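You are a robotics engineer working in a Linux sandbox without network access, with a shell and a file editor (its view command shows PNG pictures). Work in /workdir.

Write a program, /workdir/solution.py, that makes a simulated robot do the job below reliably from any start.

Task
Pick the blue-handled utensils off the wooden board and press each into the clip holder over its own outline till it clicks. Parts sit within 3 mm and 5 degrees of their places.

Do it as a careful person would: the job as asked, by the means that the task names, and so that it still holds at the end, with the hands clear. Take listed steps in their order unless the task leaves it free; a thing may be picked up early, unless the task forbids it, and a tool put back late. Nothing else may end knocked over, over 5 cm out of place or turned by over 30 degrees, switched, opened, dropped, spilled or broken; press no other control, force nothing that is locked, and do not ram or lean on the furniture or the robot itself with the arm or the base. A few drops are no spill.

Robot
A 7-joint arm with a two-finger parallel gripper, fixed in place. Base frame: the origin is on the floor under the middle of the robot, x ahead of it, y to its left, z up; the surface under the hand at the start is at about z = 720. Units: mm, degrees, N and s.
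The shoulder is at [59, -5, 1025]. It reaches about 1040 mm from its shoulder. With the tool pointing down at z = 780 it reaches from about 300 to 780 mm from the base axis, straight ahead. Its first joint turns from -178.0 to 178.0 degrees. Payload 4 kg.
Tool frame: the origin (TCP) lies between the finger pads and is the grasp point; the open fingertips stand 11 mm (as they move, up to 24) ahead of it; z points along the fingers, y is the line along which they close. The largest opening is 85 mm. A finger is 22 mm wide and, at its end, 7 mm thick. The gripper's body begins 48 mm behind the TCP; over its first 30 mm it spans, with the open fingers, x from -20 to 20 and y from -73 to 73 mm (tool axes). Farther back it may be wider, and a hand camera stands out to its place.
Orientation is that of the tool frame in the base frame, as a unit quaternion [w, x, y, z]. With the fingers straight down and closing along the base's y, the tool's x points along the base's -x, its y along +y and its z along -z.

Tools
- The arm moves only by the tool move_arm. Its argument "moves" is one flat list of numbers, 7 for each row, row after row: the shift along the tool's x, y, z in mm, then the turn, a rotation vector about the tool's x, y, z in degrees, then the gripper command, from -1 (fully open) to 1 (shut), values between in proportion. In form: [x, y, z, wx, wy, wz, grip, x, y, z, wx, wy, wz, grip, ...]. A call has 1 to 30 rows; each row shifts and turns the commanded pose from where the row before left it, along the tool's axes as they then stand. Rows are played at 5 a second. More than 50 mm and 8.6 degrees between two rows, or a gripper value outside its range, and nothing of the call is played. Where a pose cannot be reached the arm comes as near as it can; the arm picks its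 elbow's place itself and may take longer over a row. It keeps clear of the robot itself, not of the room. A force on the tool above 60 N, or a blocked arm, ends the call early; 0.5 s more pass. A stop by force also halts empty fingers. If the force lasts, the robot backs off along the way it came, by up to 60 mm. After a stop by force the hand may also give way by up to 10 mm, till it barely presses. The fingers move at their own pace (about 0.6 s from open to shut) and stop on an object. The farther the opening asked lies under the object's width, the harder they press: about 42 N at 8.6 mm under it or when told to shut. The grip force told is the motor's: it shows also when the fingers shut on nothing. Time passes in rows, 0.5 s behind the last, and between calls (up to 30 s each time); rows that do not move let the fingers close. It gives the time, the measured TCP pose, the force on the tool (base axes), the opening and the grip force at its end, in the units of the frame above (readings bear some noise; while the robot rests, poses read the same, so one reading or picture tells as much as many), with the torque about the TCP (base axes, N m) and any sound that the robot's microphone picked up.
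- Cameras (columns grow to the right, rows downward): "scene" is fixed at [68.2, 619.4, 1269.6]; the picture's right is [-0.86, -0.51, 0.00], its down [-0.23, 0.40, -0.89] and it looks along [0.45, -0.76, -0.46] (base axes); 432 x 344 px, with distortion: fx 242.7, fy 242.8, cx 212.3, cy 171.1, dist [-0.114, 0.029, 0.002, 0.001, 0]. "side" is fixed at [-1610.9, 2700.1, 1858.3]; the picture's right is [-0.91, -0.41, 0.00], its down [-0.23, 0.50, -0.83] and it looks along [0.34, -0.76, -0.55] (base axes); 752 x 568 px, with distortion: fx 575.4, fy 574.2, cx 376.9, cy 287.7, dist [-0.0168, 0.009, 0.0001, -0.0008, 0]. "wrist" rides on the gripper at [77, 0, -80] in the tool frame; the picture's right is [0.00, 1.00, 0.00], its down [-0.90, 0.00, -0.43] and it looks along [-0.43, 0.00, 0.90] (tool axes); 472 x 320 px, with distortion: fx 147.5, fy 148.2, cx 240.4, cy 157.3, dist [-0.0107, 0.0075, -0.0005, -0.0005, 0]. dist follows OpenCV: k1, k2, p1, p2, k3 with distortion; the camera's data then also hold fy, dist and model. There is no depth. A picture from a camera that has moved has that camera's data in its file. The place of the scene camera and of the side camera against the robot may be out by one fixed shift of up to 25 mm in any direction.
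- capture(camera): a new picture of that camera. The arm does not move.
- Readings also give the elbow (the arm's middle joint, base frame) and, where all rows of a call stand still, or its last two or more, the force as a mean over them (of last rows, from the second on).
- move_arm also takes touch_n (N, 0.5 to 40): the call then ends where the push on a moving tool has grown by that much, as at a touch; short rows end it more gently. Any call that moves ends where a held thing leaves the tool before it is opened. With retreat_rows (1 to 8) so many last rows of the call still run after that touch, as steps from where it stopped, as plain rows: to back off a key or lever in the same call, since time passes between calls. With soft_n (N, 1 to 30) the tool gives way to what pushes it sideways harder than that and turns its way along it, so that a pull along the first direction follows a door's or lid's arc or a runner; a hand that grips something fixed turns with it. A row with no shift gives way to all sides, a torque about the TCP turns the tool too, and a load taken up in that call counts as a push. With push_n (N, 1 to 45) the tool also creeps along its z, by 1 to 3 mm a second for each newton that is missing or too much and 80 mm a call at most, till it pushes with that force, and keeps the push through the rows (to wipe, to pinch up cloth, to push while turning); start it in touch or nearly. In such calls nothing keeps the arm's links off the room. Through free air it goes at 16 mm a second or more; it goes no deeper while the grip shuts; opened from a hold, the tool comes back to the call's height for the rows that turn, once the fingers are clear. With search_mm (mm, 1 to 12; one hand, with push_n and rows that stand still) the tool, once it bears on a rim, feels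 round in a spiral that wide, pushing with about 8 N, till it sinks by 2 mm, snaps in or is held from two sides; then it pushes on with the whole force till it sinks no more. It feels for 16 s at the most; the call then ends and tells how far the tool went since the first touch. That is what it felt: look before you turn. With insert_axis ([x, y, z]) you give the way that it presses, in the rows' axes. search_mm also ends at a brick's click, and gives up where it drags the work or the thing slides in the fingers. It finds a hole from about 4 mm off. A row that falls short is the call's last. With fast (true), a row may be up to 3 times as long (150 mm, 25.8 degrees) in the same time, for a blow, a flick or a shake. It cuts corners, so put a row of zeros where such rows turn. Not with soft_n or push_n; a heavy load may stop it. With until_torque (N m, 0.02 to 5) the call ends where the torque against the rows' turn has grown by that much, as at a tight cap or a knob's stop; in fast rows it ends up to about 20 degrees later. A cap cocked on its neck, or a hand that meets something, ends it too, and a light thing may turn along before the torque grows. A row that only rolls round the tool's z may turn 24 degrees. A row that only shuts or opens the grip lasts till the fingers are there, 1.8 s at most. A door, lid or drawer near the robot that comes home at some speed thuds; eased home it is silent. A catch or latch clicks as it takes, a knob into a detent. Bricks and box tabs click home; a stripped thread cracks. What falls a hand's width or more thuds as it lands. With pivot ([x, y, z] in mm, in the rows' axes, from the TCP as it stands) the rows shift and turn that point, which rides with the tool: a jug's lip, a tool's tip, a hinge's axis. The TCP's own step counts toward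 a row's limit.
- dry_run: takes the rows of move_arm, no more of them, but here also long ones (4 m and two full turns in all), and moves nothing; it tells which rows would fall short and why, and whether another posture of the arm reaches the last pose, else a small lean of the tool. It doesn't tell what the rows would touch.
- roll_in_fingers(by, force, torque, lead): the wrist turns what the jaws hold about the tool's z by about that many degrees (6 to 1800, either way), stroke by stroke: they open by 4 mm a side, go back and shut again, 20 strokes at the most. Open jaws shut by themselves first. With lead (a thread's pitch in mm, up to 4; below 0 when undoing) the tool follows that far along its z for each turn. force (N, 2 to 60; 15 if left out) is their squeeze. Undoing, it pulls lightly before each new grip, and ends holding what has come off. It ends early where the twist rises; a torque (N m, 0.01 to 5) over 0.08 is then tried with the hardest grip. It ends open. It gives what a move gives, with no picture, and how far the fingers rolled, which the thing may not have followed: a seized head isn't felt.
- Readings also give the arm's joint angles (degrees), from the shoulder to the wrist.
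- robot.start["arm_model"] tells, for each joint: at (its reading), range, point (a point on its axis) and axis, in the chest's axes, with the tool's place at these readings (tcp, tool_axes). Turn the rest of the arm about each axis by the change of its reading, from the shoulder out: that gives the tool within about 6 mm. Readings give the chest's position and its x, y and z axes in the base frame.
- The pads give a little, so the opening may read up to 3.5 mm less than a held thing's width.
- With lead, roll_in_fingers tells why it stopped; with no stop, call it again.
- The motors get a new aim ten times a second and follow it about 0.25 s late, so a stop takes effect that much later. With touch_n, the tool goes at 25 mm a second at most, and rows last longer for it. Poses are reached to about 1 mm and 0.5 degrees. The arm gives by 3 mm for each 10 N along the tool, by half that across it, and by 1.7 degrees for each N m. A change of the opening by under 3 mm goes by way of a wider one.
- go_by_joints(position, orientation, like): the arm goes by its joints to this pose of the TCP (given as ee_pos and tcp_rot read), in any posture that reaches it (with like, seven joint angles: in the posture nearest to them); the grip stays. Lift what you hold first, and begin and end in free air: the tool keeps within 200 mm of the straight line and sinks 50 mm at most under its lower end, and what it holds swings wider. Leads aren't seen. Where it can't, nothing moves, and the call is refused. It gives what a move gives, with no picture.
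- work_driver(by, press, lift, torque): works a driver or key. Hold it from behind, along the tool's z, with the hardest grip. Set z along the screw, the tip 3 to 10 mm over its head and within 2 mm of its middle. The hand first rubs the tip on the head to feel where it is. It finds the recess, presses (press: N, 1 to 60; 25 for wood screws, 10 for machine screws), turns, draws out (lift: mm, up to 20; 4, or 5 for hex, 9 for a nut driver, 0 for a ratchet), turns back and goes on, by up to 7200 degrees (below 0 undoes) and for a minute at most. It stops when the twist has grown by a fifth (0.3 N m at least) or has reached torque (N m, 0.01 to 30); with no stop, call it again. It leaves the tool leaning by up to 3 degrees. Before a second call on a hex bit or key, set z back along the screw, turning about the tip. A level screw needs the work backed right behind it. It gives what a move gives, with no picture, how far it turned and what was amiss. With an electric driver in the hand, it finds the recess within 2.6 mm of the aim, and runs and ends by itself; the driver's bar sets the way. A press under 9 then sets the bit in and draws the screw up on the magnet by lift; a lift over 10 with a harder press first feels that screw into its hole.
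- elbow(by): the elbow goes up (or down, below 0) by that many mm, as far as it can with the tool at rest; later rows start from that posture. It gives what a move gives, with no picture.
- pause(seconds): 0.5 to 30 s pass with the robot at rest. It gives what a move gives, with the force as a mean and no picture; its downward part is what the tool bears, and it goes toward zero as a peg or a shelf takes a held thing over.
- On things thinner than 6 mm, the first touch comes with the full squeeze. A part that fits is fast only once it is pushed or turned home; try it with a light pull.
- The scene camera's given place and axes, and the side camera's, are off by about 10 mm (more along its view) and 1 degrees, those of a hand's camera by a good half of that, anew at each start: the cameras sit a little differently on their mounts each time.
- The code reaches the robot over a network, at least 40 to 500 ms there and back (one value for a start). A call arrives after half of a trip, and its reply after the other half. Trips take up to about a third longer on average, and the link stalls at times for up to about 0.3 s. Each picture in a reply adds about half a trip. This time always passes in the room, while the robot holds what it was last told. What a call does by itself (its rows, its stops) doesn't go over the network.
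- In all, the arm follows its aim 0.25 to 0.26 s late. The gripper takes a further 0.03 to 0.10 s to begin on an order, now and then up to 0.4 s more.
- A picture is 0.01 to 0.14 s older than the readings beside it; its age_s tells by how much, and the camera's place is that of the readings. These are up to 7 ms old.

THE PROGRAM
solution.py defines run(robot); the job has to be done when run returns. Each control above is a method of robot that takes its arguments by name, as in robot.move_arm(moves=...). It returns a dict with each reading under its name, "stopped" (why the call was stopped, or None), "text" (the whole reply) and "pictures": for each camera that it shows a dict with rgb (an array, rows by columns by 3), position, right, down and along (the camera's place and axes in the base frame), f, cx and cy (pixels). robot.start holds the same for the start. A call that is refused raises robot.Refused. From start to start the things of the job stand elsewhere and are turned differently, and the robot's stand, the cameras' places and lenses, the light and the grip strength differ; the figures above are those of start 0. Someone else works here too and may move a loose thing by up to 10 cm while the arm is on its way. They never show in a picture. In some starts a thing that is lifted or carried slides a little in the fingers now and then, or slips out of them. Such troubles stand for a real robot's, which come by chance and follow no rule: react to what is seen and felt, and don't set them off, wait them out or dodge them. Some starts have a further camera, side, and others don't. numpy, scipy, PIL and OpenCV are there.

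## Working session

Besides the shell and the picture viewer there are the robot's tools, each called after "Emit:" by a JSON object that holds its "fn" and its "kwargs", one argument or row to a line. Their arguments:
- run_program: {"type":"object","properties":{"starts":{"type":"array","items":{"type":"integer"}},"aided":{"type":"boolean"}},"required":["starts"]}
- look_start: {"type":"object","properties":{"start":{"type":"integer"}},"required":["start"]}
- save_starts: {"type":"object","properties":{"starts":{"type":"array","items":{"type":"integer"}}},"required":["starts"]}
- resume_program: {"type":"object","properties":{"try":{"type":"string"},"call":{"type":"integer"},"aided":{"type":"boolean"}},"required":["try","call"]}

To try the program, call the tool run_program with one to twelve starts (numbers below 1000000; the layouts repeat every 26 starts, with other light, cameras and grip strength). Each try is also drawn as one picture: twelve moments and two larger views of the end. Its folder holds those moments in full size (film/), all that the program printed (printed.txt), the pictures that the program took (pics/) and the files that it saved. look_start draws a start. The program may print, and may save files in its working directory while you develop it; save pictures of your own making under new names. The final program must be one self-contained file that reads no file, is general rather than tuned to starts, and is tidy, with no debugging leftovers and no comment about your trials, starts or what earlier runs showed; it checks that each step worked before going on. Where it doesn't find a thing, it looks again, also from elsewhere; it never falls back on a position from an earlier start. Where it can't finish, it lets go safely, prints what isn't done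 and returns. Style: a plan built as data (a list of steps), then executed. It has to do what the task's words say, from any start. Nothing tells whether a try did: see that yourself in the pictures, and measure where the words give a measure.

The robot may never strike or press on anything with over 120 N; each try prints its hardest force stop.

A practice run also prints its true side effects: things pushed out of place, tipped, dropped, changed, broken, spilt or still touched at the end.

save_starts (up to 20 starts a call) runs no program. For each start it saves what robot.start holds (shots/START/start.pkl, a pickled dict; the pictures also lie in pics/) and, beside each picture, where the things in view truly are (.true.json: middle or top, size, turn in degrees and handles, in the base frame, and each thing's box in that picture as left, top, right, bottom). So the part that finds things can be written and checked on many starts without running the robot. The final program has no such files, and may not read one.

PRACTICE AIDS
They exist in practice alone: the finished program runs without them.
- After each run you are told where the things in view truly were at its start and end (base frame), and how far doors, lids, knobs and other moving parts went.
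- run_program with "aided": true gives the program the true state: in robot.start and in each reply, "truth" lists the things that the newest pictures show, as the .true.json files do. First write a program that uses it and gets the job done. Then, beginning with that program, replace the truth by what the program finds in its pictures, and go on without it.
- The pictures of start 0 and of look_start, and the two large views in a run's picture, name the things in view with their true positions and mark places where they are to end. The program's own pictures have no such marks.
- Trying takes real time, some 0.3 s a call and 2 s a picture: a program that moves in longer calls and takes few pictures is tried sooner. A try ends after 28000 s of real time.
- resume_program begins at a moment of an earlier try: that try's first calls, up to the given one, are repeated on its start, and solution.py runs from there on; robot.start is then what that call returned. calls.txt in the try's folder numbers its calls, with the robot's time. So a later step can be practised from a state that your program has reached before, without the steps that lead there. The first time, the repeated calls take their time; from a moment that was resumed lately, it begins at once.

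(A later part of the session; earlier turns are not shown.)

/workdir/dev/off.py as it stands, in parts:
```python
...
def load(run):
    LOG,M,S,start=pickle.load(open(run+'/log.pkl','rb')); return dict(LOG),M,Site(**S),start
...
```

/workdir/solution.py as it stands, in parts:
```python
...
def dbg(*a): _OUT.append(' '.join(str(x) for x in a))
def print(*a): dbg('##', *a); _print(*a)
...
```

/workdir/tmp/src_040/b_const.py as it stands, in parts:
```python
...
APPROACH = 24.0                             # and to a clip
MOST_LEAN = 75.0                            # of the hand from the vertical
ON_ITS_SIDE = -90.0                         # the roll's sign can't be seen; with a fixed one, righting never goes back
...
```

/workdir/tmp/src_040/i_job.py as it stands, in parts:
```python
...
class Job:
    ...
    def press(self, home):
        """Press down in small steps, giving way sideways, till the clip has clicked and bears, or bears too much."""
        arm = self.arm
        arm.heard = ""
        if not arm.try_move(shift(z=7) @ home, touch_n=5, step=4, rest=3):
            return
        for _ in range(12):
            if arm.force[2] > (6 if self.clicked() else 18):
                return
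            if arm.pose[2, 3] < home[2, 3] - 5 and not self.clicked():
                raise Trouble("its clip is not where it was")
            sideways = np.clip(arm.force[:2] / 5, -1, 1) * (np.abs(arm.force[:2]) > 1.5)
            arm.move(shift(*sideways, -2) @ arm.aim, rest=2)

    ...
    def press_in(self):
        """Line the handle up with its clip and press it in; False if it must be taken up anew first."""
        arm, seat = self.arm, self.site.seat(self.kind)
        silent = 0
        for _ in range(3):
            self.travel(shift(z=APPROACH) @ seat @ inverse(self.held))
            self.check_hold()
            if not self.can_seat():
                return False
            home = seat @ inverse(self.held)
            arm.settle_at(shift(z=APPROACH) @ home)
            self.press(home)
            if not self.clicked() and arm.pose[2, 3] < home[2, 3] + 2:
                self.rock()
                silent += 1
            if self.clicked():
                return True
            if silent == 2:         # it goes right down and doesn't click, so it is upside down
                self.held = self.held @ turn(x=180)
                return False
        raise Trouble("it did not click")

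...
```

```bash
cd /workdir; cp tmp/final_041.py solution.py; python3 - <<'E'
import glob,re,numpy as np
rows=[];stuck=[]
for f in sorted(glob.glob('runs/03[39]_*/dbg.txt')+glob.glob('runs/04[03]_*/dbg.txt')):
    L=open(f).read().split('\n'); zs=[]
    for i,l in enumerate(L):
        m=re.match(r'\[(\d+)\] pressed (\w+) \[([^\]]*)\]',l)
        if m:
            v=np.array(m[3].split(),float)
            if m[2]=='True': rows.append(v); zs.append(v[2])
            else: stuck.append((f,l[:90]))
        m=re.match(r'\s+\[(\d+)\] stop: None\s+\[([^\]]*)\] F \[([^\]]*)\]',l)
        if m and float(m[3].split()[2])>16: stuck.append((f,l[:100]))
    if np.abs(zs).max()>2: print(f,np.round(zs,1))
rows=np.array(rows); print(len(rows)); 
for k,n in enumerate('xyz'): print(n,np.percentile(rows[:,k],[0,2,16,50,84,98,100]).round(1))
for s in stuck: print(*s)
E
```

```text
runs/039_start107/dbg.txt [-0.4 -2.7 -1.2 -0.3  0.6]
runs/039_start111/dbg.txt [-0.8 -0.7 -1.8 -1.1 -2.8]
runs/039_start113/dbg.txt [-1.3 -0.1 -3.1 -1.5 -1.1]
runs/040_start133/dbg.txt [-0.3 -3.1 -1.5  3.9  0.1]
runs/040_start142/dbg.txt [-0.6 -0.5 -2.4 -1.2 -0.4]
runs/040_start145/dbg.txt [-1.6 -2.6 -0.6 -0.9 -1.5]
runs/043_start160/dbg.txt [ 3.3  1.5 -0.4  3.1  2. ]
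186
x [-2.4 -2.  -1.1 -0.2  0.5  1.5  3.5]
y [-1.4 -1.3 -0.7  0.1  1.   1.5  2. ]
z [-3.1 -2.6 -1.3 -0.5  0.2  1.6  3.9]
runs/033_start80/dbg.txt    [436] stop: None  [ 566.  -166.   778.8] F [-2.3  1.1 18.8] M [0.0, -0.01, -0.01] w 22.8 
runs/033_start80/dbg.txt    [437] stop: None  [ 566.1 -166.   778.2] F [ 0.1  0.4 18.9] M [0.01, 0.08, -0.04] w 22.8 
runs/033_start80/dbg.txt    [438] stop: None  [ 566.3 -166.9  777.3] F [-0.5  1.2 16.6] M [0.02, -0.11, -0.03] w 23.2 
runs/033_start80/dbg.txt    [439] stop: None  [ 566.2 -167.5  775.5] F [-0.7  2.2 16.8] M [0.09, -0.07, -0.02] w 23.2 
runs/033_start80/dbg.txt    [458] stop: None  [ 564.9 -165.5  771.7] F [-2.1  1.5 17.3] M [0.0, -0.06, -0.13] w 22.8 
runs/033_start80/dbg.txt    [459] stop: None  [ 565.  -165.4  771.4] F [-3.7  2.2 21.4] M [-0.03, -0.02, -0.09] w 22.8 
runs/033_start80/dbg.txt    [460] stop: None  [ 565.1 -165.5  769.9] F [-1.8  1.7 20. ] M [0.01, 0.06, -0.07] w 22.8 
runs/033_start80/dbg.txt [466] pressed False [  0.6   1.2  -1.9 161.9  -0.4   1.4] F [-1.4 -0.6  1.1]
runs/033_start80/dbg.txt    [569] stop: None  [ 564.4 -165.1  781.5] F [-2.4  1.3 19.5] M [0.0, -0.04, -0.05] w 23.0 
runs/033_start80/dbg.txt    [581] stop: None  [ 564.6 -165.3  781.2] F [-3.4  1.5 17.6] M [0.05, 0.01, -0.07] w 22.6 
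runs/033_start80/dbg.txt    [656] stop: None  [ 564.8 -164.8  780.4] F [-2.2  1.6 16.2] M [0.14, 0.14, -0.02] w 21.7 
runs/033_start80/dbg.txt    [657] stop: None  [ 564.8 -164.8  780.4] F [-2.4  1.6 18.9] M [0.12, 0.15, -0.07] w 21.7 
runs/033_start80/dbg.txt    [658] stop: None  [ 564.8 -164.8  780.2] F [-4.1  1.5 20.7] M [0.08, 0.14, -0.04] w 21.7 
runs/033_start80/dbg.txt    [659] stop: None  [ 565.  -167.   779.4] F [-2.9  2.7 21.4] M [-0.1, 0.09, 0.03] w 22.3 
runs/033_start80/dbg.txt    [660] stop: None  [ 565.1 -168.7  777.7] F [-2.2  3.4 18.5] M [-0.02, 0.12, -0.05] w 23.5 
runs/033_start80/dbg.txt    [661] stop: None  [ 565.1 -169.5  775.5] F [-1.   3.8 16.5] M [0.04, 0.15, -0.05] w 23.6 
runs/033_start80/dbg.txt    [742] stop: None  [ 563.8 -165.2  779.6] F [-2.3  1.3 16.2] M [0.14, 0.18, -0.03] w 22.0 
runs/033_start80/dbg.txt    [743] stop: None  [ 563.9 -165.2  779.5] F [-3.2  0.9 20.5] M [0.11, 0.17, -0.04] w 22.0 
runs/033_start80/dbg.txt    [744] stop: None  [ 564.  -167.   778.9] F [-3.6  1.9 18.3] M [-0.08, 0.1, -0.01] w 22.4 
runs/033_start80/dbg.txt    [745] stop: None  [ 564.1 -168.9  779.1] F [-2.4  2.  17.8] M [-0.04, -0.07, 0.0] w 22.4 
runs/033_start80/dbg.txt    [746] stop: None  [ 564.  -170.2  778.2] F [-1.3  1.9 17.4] M [-0.03, -0.09, 0.03] w 22.7 
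runs/033_start80/dbg.txt    [750] stop: None  [ 564.2 -159.8  776.2] F [-1.6 -0.1 16.6] M [0.03, -0.13, 0.06] w 22.0 
runs/033_start80/dbg.txt    [765] stop: None  [ 563.5 -164.9  775. ] F [-2.9  1.3 18.1] M [0.02, 0.15, -0.02] w 22.0 
runs/033_start80/dbg.txt    [766] stop: None  [ 563.8 -166.4  774.8] F [-3.   2.  19.2] M [-0.16, 0.05, -0.06] w 22.0 
runs/033_start80/dbg.txt    [767] stop: None  [ 564.  -167.8  775.1] F [-3.   2.7 18.9] M [-0.06, 0.1, -0.24] w 22.8 
runs/033_start80/dbg.txt    [768] stop: None  [ 563.9 -168.9  774.9] F [-2.5  2.2 20.4] M [-0.01, 0.03, -0.07] w 22.8 
runs/033_start80/dbg.txt    [771] stop: None  [ 564.1 -162.2  772.9] F [-2.7 -0.1 16.6] M [0.09, 0.05, 0.04] w 22.2 
runs/033_start80/dbg.txt    [772] stop: None  [ 564.1 -161.3  773.1] F [-2.1 -0.9 18.4] M [0.04, -0.13, -0.01] w 22.2 
runs/033_start80/dbg.txt [772] pressed False [  0.7  -0.5  -2.5 159.1  -0.1   1.6] F [-1.9 -0.7 17.6]
runs/033_start98/dbg.txt [78] pressed False [ 0.1 -1.5 23.3  0.  -0.2  0.2] F [-0.1 -0.1 -1.4]
runs/040_start143/dbg.txt [203] pressed False [-7.2  1.2 20.2  0.  -0.9 -0.2] F [-0.1 -0.  -1.5]
```

```bash
cd /workdir; python3 - <<'E'
def sub(f,a,b):
    s=open(f).read(); assert s.count(a)==1,(f,a); open(f,'w').write(s.replace(a,b))
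sub('src/b_const.py','MOST_LEAN = 75.0 ','HEIGHT_DOUBT = 5.0                          # by which a held handle\'s height may be misjudged\nMOST_LEAN = 75.0 ')
sub('src/i_job.py','home[2, 3] - 5 and','home[2, 3] - HEIGHT_DOUBT and')
sub('src/i_job.py','home[2, 3] + 2:','home[2, 3] + HEIGHT_DOUBT:')
E
sh dev/build.sh final; diff tmp/final_041.py solution.py; awk 'length>120' solution.py; cp solution.py tmp/final_044.py
```

```text
1369 solution.py
35a36
> HEIGHT_DOUBT = 5.0                          # by which a held handle's height may be misjudged
1236c1237
<             if arm.pose[2, 3] < home[2, 3] - 5 and not self.clicked():
---
>             if arm.pose[2, 3] < home[2, 3] - HEIGHT_DOUBT and not self.clicked():
1260c1261
<             if not self.clicked() and arm.pose[2, 3] < home[2, 3] + 2:
---
>             if not self.clicked() and arm.pose[2, 3] < home[2, 3] + HEIGHT_DOUBT:
```

Emit:
{"fn": "run_program", "kwargs": {
  "starts": [182,184,185,186,190,195,197,198,200,201,203,205]
}}

```text
start 182: the program ran to its end; ended at 370 s after 201 calls; force stops 0; side effects: none; picture: runs/044_start182/film.png
truly, at the start (base frame, mm): blue-handled portion scoop middle [615.0, 328.0, 741.0], turned -87.0 degrees; blue-handled basting brush middle [620.0, 404.0, 740.0], turned 88.0 degrees; blue-handled whisk middle [846.0, 154.0, 741.0], turned -93.0 degrees; blue-handled lemon reamer middle [609.0, -338.0, 749.0], turned -87.0 degrees; blue-handled meat mallet middle [625.0, -263.0, 744.0], turned 92.0 degrees; small end plug middle [533.0, 509.0, 735.0], turned 0.0 degrees; rinse nozzle middle [533.0, 561.0, 735.0], turned 0.0 degrees; rinse nozzle middle [579.0, 509.0, 735.0], turned 0.0 degrees
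truly, at the end (base frame, mm): blue-handled portion scoop middle [612.0, 65.0, 758.0], turned -90.0 degrees; blue-handled basting brush middle [617.0, 5.0, 764.0], turned -90.0 degrees; blue-handled whisk middle [626.0, -55.0, 764.0], turned -90.0 degrees; blue-handled lemon reamer middle [605.0, -115.0, 764.0], turned -90.0 degrees; blue-handled meat mallet middle [617.0, -175.0, 764.0], turned -90.0 degrees; utensil clip holder middle [625.0, -55.0, 750.0], turned -90.0 degrees; long wooden board middle [660.0, 35.0, 726.0], turned -90.0 degrees; dessert fork middle [802.0, -10.0, 742.0], turned 93.0 degrees; soup spoon middle [795.0, -260.0, 738.0], turned 84.0 degrees; red-handled portion scoop middle [795.0, 310.0, 741.0], turned 4.0 degrees
All five utensils sit in their clips.

start 184: the program ran to its end; ended at 453 s after 250 calls; force stops 0; side effects: none; picture: runs/044_start184/film.png
truly, at the start (base frame, mm): blue-handled portion scoop middle [615.0, 278.0, 741.0], turned -87.0 degrees; blue-handled basting brush middle [620.0, 354.0, 740.0], turned 88.0 degrees; blue-handled whisk middle [631.0, 202.0, 747.0], turned 93.0 degrees; blue-handled lemon reamer middle [594.0, -442.0, 737.0], turned 93.0 degrees; blue-handled meat mallet middle [625.0, -313.0, 744.0], turned 92.0 degrees; small end plug middle [533.0, 459.0, 735.0], turned 0.0 degrees; rinse nozzle middle [579.0, 459.0, 735.0], turned 0.0 degrees; rinse nozzle middle [533.0, 511.0, 735.0], turned 0.0 degrees
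truly, at the end (base frame, mm): blue-handled portion scoop middle [612.0, 15.0, 758.0], turned -90.0 degrees; blue-handled basting brush middle [617.0, -45.0, 764.0], turned -90.0 degrees; blue-handled whisk middle [627.0, -105.0, 764.0], turned -90.0 degrees; blue-handled lemon reamer middle [605.0, -165.0, 764.0], turned -90.0 degrees; blue-handled meat mallet middle [617.0, -225.0, 764.0], turned -90.0 degrees; utensil clip holder middle [625.0, -105.0, 750.0], turned -90.0 degrees; long wooden board middle [660.0, -15.0, 726.0], turned -90.0 degrees; dessert fork middle [802.0, -60.0, 742.0], turned 93.0 degrees; soup spoon middle [795.0, -310.0, 738.0], turned 84.0 degrees; red-handled portion scoop middle [795.0, 260.0, 741.0], turned 4.0 degrees
seat the lemon reamer: there is no room for the fingers at its handle
All five utensils sit in their clips.

start 185: the program ran to its end; ended at 337 s after 191 calls; force stops 0; side effects: none; picture: runs/044_start185/film.png
truly, at the start (base frame, mm): blue-handled portion scoop middle [615.0, 378.0, 741.0], turned -87.0 degrees; blue-handled basting brush middle [620.0, 454.0, 740.0], turned 88.0 degrees; blue-handled whisk middle [520.0, 263.0, 742.0], turned 92.0 degrees; blue-handled lemon reamer middle [609.0, -288.0, 749.0], turned -87.0 degrees; blue-handled meat mallet middle [541.0, -211.0, 740.0], turned 81.0 degrees; utensil clip holder middle [625.0, -5.0, 750.0], turned -90.0 degrees; long wooden board middle [660.0, 85.0, 726.0], turned -90.0 degrees
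truly, at the end (base frame, mm): blue-handled portion scoop middle [612.0, 115.0, 758.0], turned -90.0 degrees; blue-handled basting brush middle [617.0, 55.0, 764.0], turned -90.0 degrees; blue-handled whisk middle [627.0, -5.0, 764.0], turned -90.0 degrees; blue-handled lemon reamer middle [605.0, -65.0, 764.0], turned -90.0 degrees; blue-handled meat mallet middle [617.0, -125.0, 764.0], turned -90.0 degrees; utensil clip holder middle [625.0, -5.0, 750.0], turned -90.0 degrees; long wooden board middle [660.0, 85.0, 726.0], turned -90.0 degrees; dessert fork middle [802.0, 40.0, 742.0], turned 93.0 degrees; soup spoon middle [795.0, -210.0, 738.0], turned 84.0 degrees; red-handled portion scoop middle [795.0, 360.0, 741.0], turned 4.0 degrees
All five utensils sit in their clips.

start 186: the program ran to its end; ended at 558 s after 302 calls; force stops 0; side effects: none; picture: runs/044_start186/film.png
truly, at the start (base frame, mm): blue-handled portion scoop middle [615.0, 428.0, 741.0], turned -87.0 degrees; blue-handled basting brush middle [620.0, 504.0, 740.0], turned 88.0 degrees; blue-handled whisk middle [631.0, 352.0, 747.0], turned 93.0 degrees; blue-handled lemon reamer middle [658.0, -313.0, 737.0], turned -89.0 degrees; blue-handled meat mallet middle [625.0, -163.0, 744.0], turned 92.0 degrees; utensil clip holder middle [625.0, 45.0, 750.0], turned -90.0 degrees; soup spoon middle [795.0, -160.0, 738.0], turned 84.0 degrees; long wooden board middle [660.0, 135.0, 726.0], turned -90.0 degrees; dessert fork middle [802.0, 90.0, 742.0], turned 93.0 degrees
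truly, at the end (base frame, mm): blue-handled portion scoop middle [612.0, 165.0, 758.0], turned -90.0 degrees; blue-handled basting brush middle [617.0, 105.0, 764.0], turned -90.0 degrees; blue-handled whisk middle [627.0, 45.0, 764.0], turned -90.0 degrees; blue-handled lemon reamer middle [605.0, -15.0, 764.0], turned -90.0 degrees; blue-handled meat mallet middle [617.0, -75.0, 764.0], turned -90.0 degrees; utensil clip holder middle [625.0, 45.0, 750.0], turned -90.0 degrees; long wooden board middle [660.0, 135.0, 726.0], turned -90.0 degrees; dessert fork middle [802.0, 90.0, 742.0], turned 93.0 degrees; soup spoon middle [795.0, -160.0, 738.0], turned 84.0 degrees; red-handled portion scoop middle [795.0, 410.0, 741.0], turned 4.0 degrees
seat the basting brush: the handle is not between the fingers
seat the lemon reamer: the handle is not between the fingers
All five utensils sit in their clips.

start 190: the program ran to its end; ended at 415 s after 224 calls; force stops 0; side effects: none; picture: runs/044_start190/film.png
truly, at the start (base frame, mm): blue-handled portion scoop middle [615.0, 328.0, 741.0], turned -87.0 degrees; blue-handled basting brush middle [620.0, 404.0, 740.0], turned 88.0 degrees; blue-handled whisk middle [631.0, 252.0, 747.0], turned 93.0 degrees; blue-handled lemon reamer middle [586.0, -390.0, 741.0], turned 105.0 degrees; blue-handled meat mallet middle [625.0, -263.0, 744.0], turned 92.0 degrees; utensil clip holder middle [625.0, -55.0, 750.0], turned -90.0 degrees
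truly, at the end (base frame, mm): blue-handled portion scoop middle [612.0, 65.0, 758.0], turned -90.0 degrees; blue-handled basting brush middle [617.0, 5.0, 764.0], turned -90.0 degrees; blue-handled whisk middle [626.0, -55.0, 764.0], turned -90.0 degrees; blue-handled lemon reamer middle [605.0, -115.0, 764.0], turned -90.0 degrees; blue-handled meat mallet middle [617.0, -175.0, 764.0], turned -90.0 degrees; utensil clip holder middle [625.0, -55.0, 750.0], turned -90.0 degrees; long wooden board middle [660.0, 35.0, 726.0], turned -90.0 degrees; dessert fork middle [802.0, -10.0, 742.0], turned 93.0 degrees; soup spoon middle [795.0, -260.0, 738.0], turned 84.0 degrees; red-handled portion scoop middle [795.0, 310.0, 741.0], turned 4.0 degrees
All five utensils sit in their clips.

start 195: the program ran to its end; ended at 1347 s after 738 calls; force stops 0; side effects: none; picture: runs/044_start195/film.png
truly, at the start (base frame, mm): blue-handled portion scoop middle [627.0, -146.0, 735.0], turned 3.0 degrees; blue-handled basting brush middle [598.0, -467.0, 740.0], turned 51.0 degrees; blue-handled whisk middle [624.0, -338.0, 747.0], turned 48.0 degrees; blue-handled lemon reamer middle [141.0, -755.0, 741.0], turned 61.0 degrees; blue-handled meat mallet middle [256.0, -699.0, 744.0], turned 47.0 degrees; utensil clip holder middle [403.0, -551.0, 750.0], turned -135.0 degrees
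truly, at the end (base frame, mm): blue-handled portion scoop middle [478.0, -457.0, 758.0], turned -135.0 degrees; blue-handled basting brush middle [439.0, -502.0, 764.0], turned -135.0 degrees; blue-handled whisk middle [403.0, -552.0, 764.0], turned -135.0 degrees; blue-handled lemon reamer middle [346.0, -579.0, 764.0], turned -135.0 degrees; blue-handled meat mallet middle [312.0, -630.0, 764.0], turned -135.0 degrees; utensil clip holder middle [403.0, -551.0, 750.0], turned -135.0 degrees; long wooden board middle [492.0, -513.0, 726.0], turned -135.0 degrees; dessert fork middle [560.0, -645.0, 742.0], turned 48.0 degrees; soup spoon middle [379.0, -817.0, 738.0], turned 39.0 degrees; red-handled portion scoop middle [781.0, -414.0, 741.0], turned -41.0 degrees
seat the whisk: the arm stopped on its way (stopped in row 30: the held thing left the tool; the commanded pose is now the measured one)
seat the whisk: its clip is not where it was
seat the basting brush: it has been moved
seat the lemon reamer: the arm stopped on its way (stopped in row 7: the held thing left the tool; the commanded pose is now the measured one)
seat the whisk: the arm stopped on its way (stopped in row 14: the held thing left the tool; the commanded pose is now the measured one)
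seat the whisk: the handle is not between the fingers
seat the whisk: the handle is not between the fingers
All five utensils sit in their clips.

start 197: the program ran to its end; ended at 363 s after 210 calls; force stops 0; side effects: none; picture: runs/044_start197/film.png
truly, at the start (base frame, mm): blue-handled portion scoop middle [665.0, 278.0, 741.0], turned -87.0 degrees; blue-handled basting brush middle [655.0, 360.0, 740.0], turned 91.0 degrees; blue-handled whisk middle [681.0, 202.0, 747.0], turned 93.0 degrees; blue-handled lemon reamer middle [645.0, -444.0, 737.0], turned -91.0 degrees; blue-handled meat mallet middle [675.0, -313.0, 744.0], turned 92.0 degrees; utensil clip holder middle [675.0, -105.0, 750.0], turned -90.0 degrees
truly, at the end (base frame, mm): blue-handled portion scoop middle [662.0, 15.0, 758.0], turned -90.0 degrees; blue-handled basting brush middle [667.0, -45.0, 764.0], turned -90.0 degrees; blue-handled whisk middle [677.0, -105.0, 764.0], turned -90.0 degrees; blue-handled lemon reamer middle [655.0, -165.0, 764.0], turned -90.0 degrees; blue-handled meat mallet middle [667.0, -225.0, 764.0], turned -90.0 degrees; utensil clip holder middle [675.0, -105.0, 750.0], turned -90.0 degrees; long wooden board middle [710.0, -15.0, 726.0], turned -90.0 degrees; dessert fork middle [852.0, -60.0, 742.0], turned 93.0 degrees; soup spoon middle [845.0, -310.0, 738.0], turned 84.0 degrees; red-handled portion scoop middle [845.0, 260.0, 741.0], turned 4.0 degrees
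All five utensils sit in their clips.

start 198: the program ran to its end; ended at 657 s after 339 calls; force stops 0; side effects: none; picture: runs/044_start198/film.png
truly, at the start (base frame, mm): blue-handled portion scoop middle [665.0, 328.0, 741.0], turned -87.0 degrees; blue-handled basting brush middle [670.0, 404.0, 740.0], turned 88.0 degrees; blue-handled whisk middle [681.0, 252.0, 747.0], turned 93.0 degrees; blue-handled lemon reamer middle [659.0, -338.0, 749.0], turned -87.0 degrees; blue-handled meat mallet middle [675.0, -263.0, 744.0], turned 92.0 degrees; utensil clip holder middle [675.0, -55.0, 750.0], turned -90.0 degrees; long wooden board middle [710.0, 35.0, 726.0], turned -90.0 degrees
truly, at the end (base frame, mm): blue-handled portion scoop middle [662.0, 65.0, 758.0], turned -90.0 degrees; blue-handled basting brush middle [667.0, 5.0, 764.0], turned -90.0 degrees; blue-handled whisk middle [677.0, -55.0, 764.0], turned -90.0 degrees; blue-handled lemon reamer middle [655.0, -115.0, 764.0], turned -90.0 degrees; blue-handled meat mallet middle [667.0, -175.0, 764.0], turned -90.0 degrees; utensil clip holder middle [675.0, -55.0, 750.0], turned -90.0 degrees; long wooden board middle [710.0, 35.0, 726.0], turned -90.0 degrees; dessert fork middle [852.0, -10.0, 742.0], turned 93.0 degrees; soup spoon middle [845.0, -260.0, 738.0], turned 84.0 degrees; red-handled portion scoop middle [845.0, 310.0, 741.0], turned 4.0 degrees
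seat the meat mallet: the handle is not between the fingers
seat the meat mallet: the handle is not between the fingers
seat the meat mallet: the arm stopped on its way (stopped in row 9: the held thing left the tool; the commanded pose is now the measured one)
All five utensils sit in their clips.

start 200: the program ran to its end; ended at 703 s after 405 calls; force stops 0; side effects: none; picture: runs/044_start200/film.png
truly, at the start (base frame, mm): blue-handled portion scoop middle [615.0, 328.0, 741.0], turned -87.0 degrees; blue-handled basting brush middle [620.0, 404.0, 740.0], turned 88.0 degrees; blue-handled whisk middle [631.0, 252.0, 747.0], turned 93.0 degrees; blue-handled lemon reamer middle [609.0, -338.0, 749.0], turned -87.0 degrees; blue-handled meat mallet middle [625.0, -263.0, 744.0], turned 92.0 degrees; utensil clip holder middle [625.0, -55.0, 750.0], turned -90.0 degrees; long wooden board middle [660.0, 35.0, 726.0], turned -90.0 degrees; soup spoon middle [795.0, -260.0, 738.0], turned 84.0 degrees; dessert fork middle [802.0, -10.0, 742.0], turned 93.0 degrees
truly, at the end (base frame, mm): blue-handled portion scoop middle [612.0, 65.0, 758.0], turned -90.0 degrees; blue-handled basting brush middle [617.0, 5.0, 764.0], turned -90.0 degrees; blue-handled whisk middle [626.0, -55.0, 764.0], turned -90.0 degrees; blue-handled lemon reamer middle [605.0, -115.0, 764.0], turned -90.0 degrees; blue-handled meat mallet middle [617.0, -175.0, 764.0], turned -90.0 degrees; utensil clip holder middle [625.0, -55.0, 750.0], turned -90.0 degrees; long wooden board middle [660.0, 35.0, 726.0], turned -90.0 degrees; dessert fork middle [802.0, -10.0, 742.0], turned 93.0 degrees; soup spoon middle [795.0, -260.0, 738.0], turned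 84.0 degrees; red-handled portion scoop middle [795.0, 310.0, 741.0], turned 4.0 degrees
seat the portion scoop: the arm stopped on its way (stopped in row 7: the held thing left the tool; the commanded pose is now the measured one)
seat the portion scoop: the arm stopped on its way (stopped in row 7: the held thing left the tool; the commanded pose is now the measured one)
seat the portion scoop: the arm stopped on its way (stopped in row 10: the held thing left the tool; the commanded pose is now the measured one)
seat the meat mallet: the arm stopped on its way (stopped in row 8: the held thing left the tool; the commanded pose is now the measured one)
All five utensils sit in their clips.

start 201: the program ran to its end; ended at 359 s after 183 calls; force stops 0; side effects: none; picture: runs/044_start201/film.png
truly, at the start (base frame, mm): blue-handled portion scoop middle [665.0, 278.0, 741.0], turned -87.0 degrees; blue-handled basting brush middle [670.0, 354.0, 740.0], turned 88.0 degrees; blue-handled whisk middle [681.0, 202.0, 747.0], turned 93.0 degrees; blue-handled lemon reamer middle [659.0, -388.0, 749.0], turned -87.0 degrees; blue-handled meat mallet middle [675.0, -313.0, 744.0], turned 92.0 degrees; utensil clip holder middle [675.0, -105.0, 750.0], turned -90.0 degrees
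truly, at the end (base frame, mm): blue-handled portion scoop middle [662.0, 15.0, 758.0], turned -90.0 degrees; blue-handled basting brush middle [667.0, -45.0, 764.0], turned -90.0 degrees; blue-handled whisk middle [677.0, -105.0, 764.0], turned -90.0 degrees; blue-handled lemon reamer middle [655.0, -165.0, 764.0], turned -90.0 degrees; blue-handled meat mallet middle [667.0, -225.0, 764.0], turned -90.0 degrees; utensil clip holder middle [675.0, -105.0, 750.0], turned -90.0 degrees; long wooden board middle [710.0, -15.0, 726.0], turned -90.0 degrees; dessert fork middle [852.0, -60.0, 742.0], turned 93.0 degrees; soup spoon middle [845.0, -310.0, 738.0], turned 84.0 degrees; red-handled portion scoop middle [845.0, 260.0, 741.0], turned 4.0 degrees
All five utensils sit in their clips.

start 203: the program ran to its end; ended at 326 s after 189 calls; force stops 0; side effects: none; picture: runs/044_start203/film.png
truly, at the start (base frame, mm): blue-handled portion scoop middle [665.0, 228.0, 741.0], turned -87.0 degrees; blue-handled basting brush middle [670.0, 304.0, 740.0], turned 88.0 degrees; blue-handled whisk middle [681.0, 152.0, 747.0], turned 93.0 degrees; blue-handled lemon reamer middle [659.0, -438.0, 749.0], turned -87.0 degrees; blue-handled meat mallet middle [675.0, -363.0, 744.0], turned 92.0 degrees
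truly, at the end (base frame, mm): blue-handled portion scoop middle [662.0, -35.0, 758.0], turned -90.0 degrees; blue-handled basting brush middle [667.0, -95.0, 764.0], turned -90.0 degrees; blue-handled whisk middle [677.0, -155.0, 764.0], turned -90.0 degrees; blue-handled lemon reamer middle [655.0, -215.0, 764.0], turned -90.0 degrees; blue-handled meat mallet middle [667.0, -275.0, 764.0], turned -90.0 degrees; utensil clip holder middle [675.0, -155.0, 750.0], turned -90.0 degrees; long wooden board middle [710.0, -65.0, 726.0], turned -90.0 degrees; dessert fork middle [852.0, -110.0, 742.0], turned 93.0 degrees; soup spoon middle [845.0, -360.0, 738.0], turned 84.0 degrees; red-handled portion scoop middle [845.0, 210.0, 741.0], turned 4.0 degrees
All five utensils sit in their clips.

start 205: the program ran to its end; ended at 389 s after 189 calls; force stops 0; side effects: none; picture: runs/044_start205/film.png
truly, at the start (base frame, mm): blue-handled portion scoop middle [665.0, 278.0, 741.0], turned -87.0 degrees; blue-handled basting brush middle [670.0, 354.0, 740.0], turned 88.0 degrees; blue-handled whisk middle [681.0, 202.0, 747.0], turned 93.0 degrees; blue-handled lemon reamer middle [659.0, -388.0, 749.0], turned -87.0 degrees; blue-handled meat mallet middle [675.0, -313.0, 744.0], turned 92.0 degrees
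truly, at the end (base frame, mm): blue-handled portion scoop middle [662.0, 15.0, 758.0], turned -90.0 degrees; blue-handled basting brush middle [667.0, -45.0, 764.0], turned -90.0 degrees; blue-handled whisk middle [677.0, -105.0, 764.0], turned -90.0 degrees; blue-handled lemon reamer middle [655.0, -165.0, 764.0], turned -90.0 degrees; blue-handled meat mallet middle [667.0, -225.0, 764.0], turned -90.0 degrees; utensil clip holder middle [675.0, -105.0, 750.0], turned -90.0 degrees; long wooden board middle [710.0, -15.0, 726.0], turned -90.0 degrees; dessert fork middle [852.0, -60.0, 742.0], turned 93.0 degrees; soup spoon middle [845.0, -310.0, 738.0], turned 84.0 degrees; red-handled portion scoop middle [845.0, 260.0, 741.0], turned 4.0 degrees
All five utensils sit in their clips.
```

View /workdir/runs/044_start195/film.png

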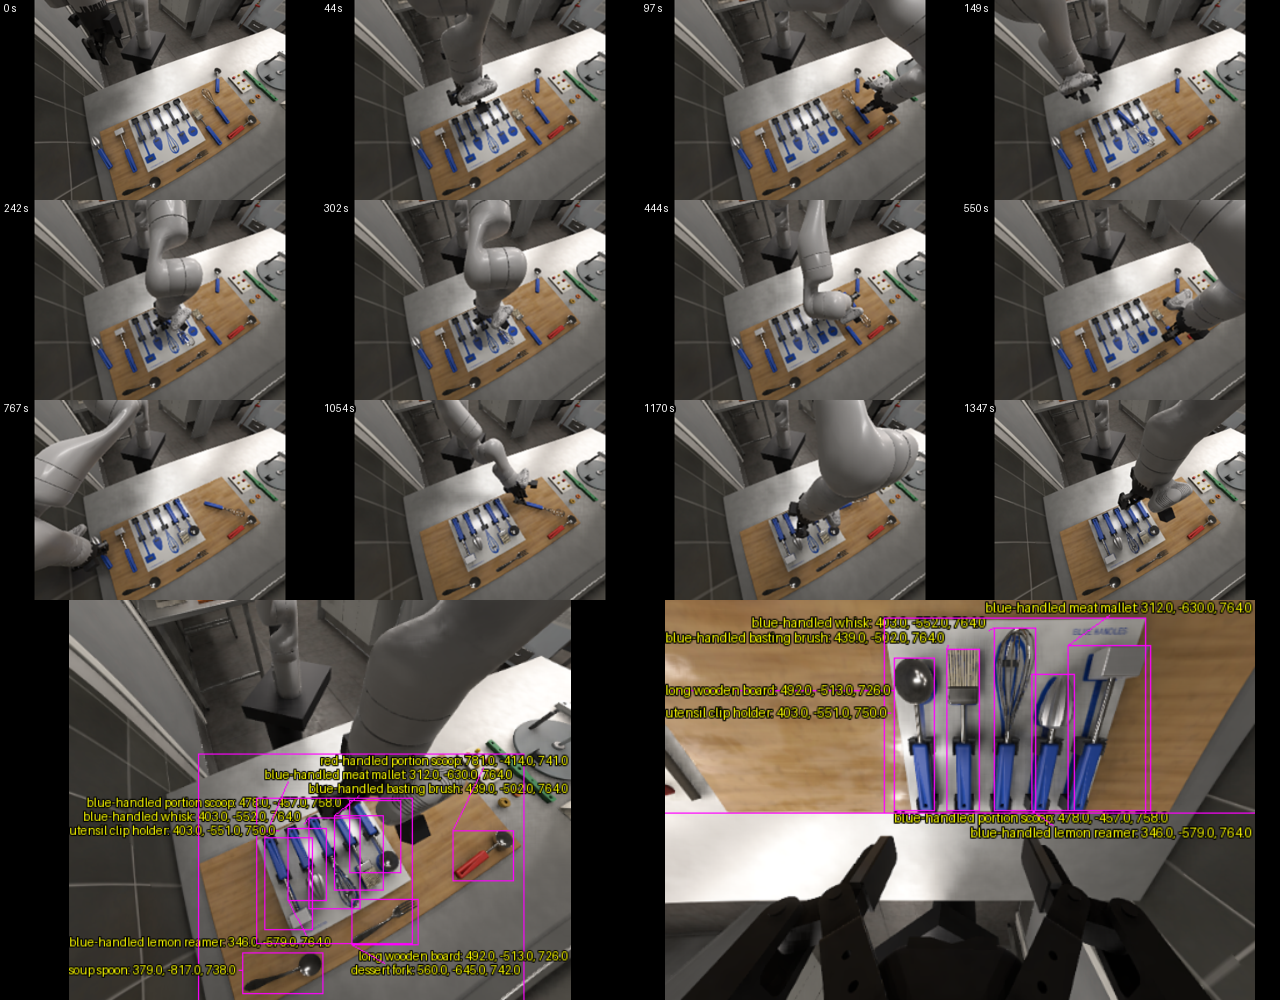

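```bash
cd /workdir; python3 - <<'E'
import json,glob,numpy as np
R='runs/044_start195'
calls=[l.split() for l in open(R+'/calls.txt')]
caps=[c for c in calls if c[3]=='capture']
fs=sorted(f for f in glob.glob(R+'/pics/*.json') if not f.split('/')[-1].startswith('000'))
print(len(caps),len(fs))
out=[]
for f,c in zip(fs,caps):
    j=json.load(open(f)); p=np.array(j['position'])
    if p[2]<915: out.append(f"{f.split('/')[-1][:3]} c{c[0]} {p.round().astype(int).tolist()}")
print(' | '.join(out))
E
```

```text
214 214
055 c45 [599, -316, 886] | 060 c49 [601, -314, 866] | 115 c96 [452, -536, 910] | 119 c100 [453, -536, 890] | 135 c114 [450, -535, 910] | 140 c118 [449, -535, 889] | 142 c120 [411, -561, 881] | 167 c143 [413, -562, 883] | 230 c201 [491, -494, 901] | 234 c205 [482, -509, 885] | 251 c220 [595, -328, 887] | 255 c224 [595, -328, 867] | 272 c240 [641, -367, 886] | 276 c244 [642, -366, 866] | 279 c246 [418, -566, 876] | 302 c268 [411, -562, 889] | 340 c304 [546, -424, 877] | 393 c354 [540, -397, 883] | 397 c358 [542, -396, 862] | 400 c361 [467, -531, 885] | 413 c373 [451, -513, 913] | 423 c383 [626, -114, 884] | 428 c387 [625, -115, 862] | 430 c389 [501, -476, 883] | 442 c401 [500, -477, 900] | 454 c412 [113, -706, 876] | 458 c416 [112, -716, 854] | 505 c461 [114, -718, 876] | 509 c465 [115, -727, 858] | 511 c467 [385, -619, 882] | 527 c482 [612, -267, 889] | 531 c486 [612, -267, 869] | 533 c488 [378, -612, 876] | 546 c501 [378, -611, 896] | 557 c511 [216, -661, 866] | 561 c515 [224, -667, 848] | 564 c518 [342, -664, 866] | 578 c532 [343, -663, 889] | 616 c568 [541, -339, 901] | 620 c572 [573, -337, 893] | 667 c618 [620, -314, 886] | 718 c667 [618, -316, 886] | 764 c712 [626, -323, 887] | 768 c716 [625, -323, 867] | 770 c718 [414, -561, 881] | 784 c732 [416, -564, 899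]
```

```bash
cd /workdir; cmp solution.py runs/044_start195/solution.py && echo "solution.py is the tested file"; grep -hE 'left the tool|not between the fingers' -c runs/044_start*/printed.txt | tr '\n' ' '; echo; ls -d runs/044_start* | tr '\n' ' '
```

```text
solution.py is the tested file
0 0 0 2 0 5 0 3 4 0 0 0 
runs/044_start182 runs/044_start184 runs/044_start185 runs/044_start186 runs/044_start190 runs/044_start195 runs/044_start197 runs/044_start198 runs/044_start200 runs/044_start201 runs/044_start203 runs/044_start205 
```

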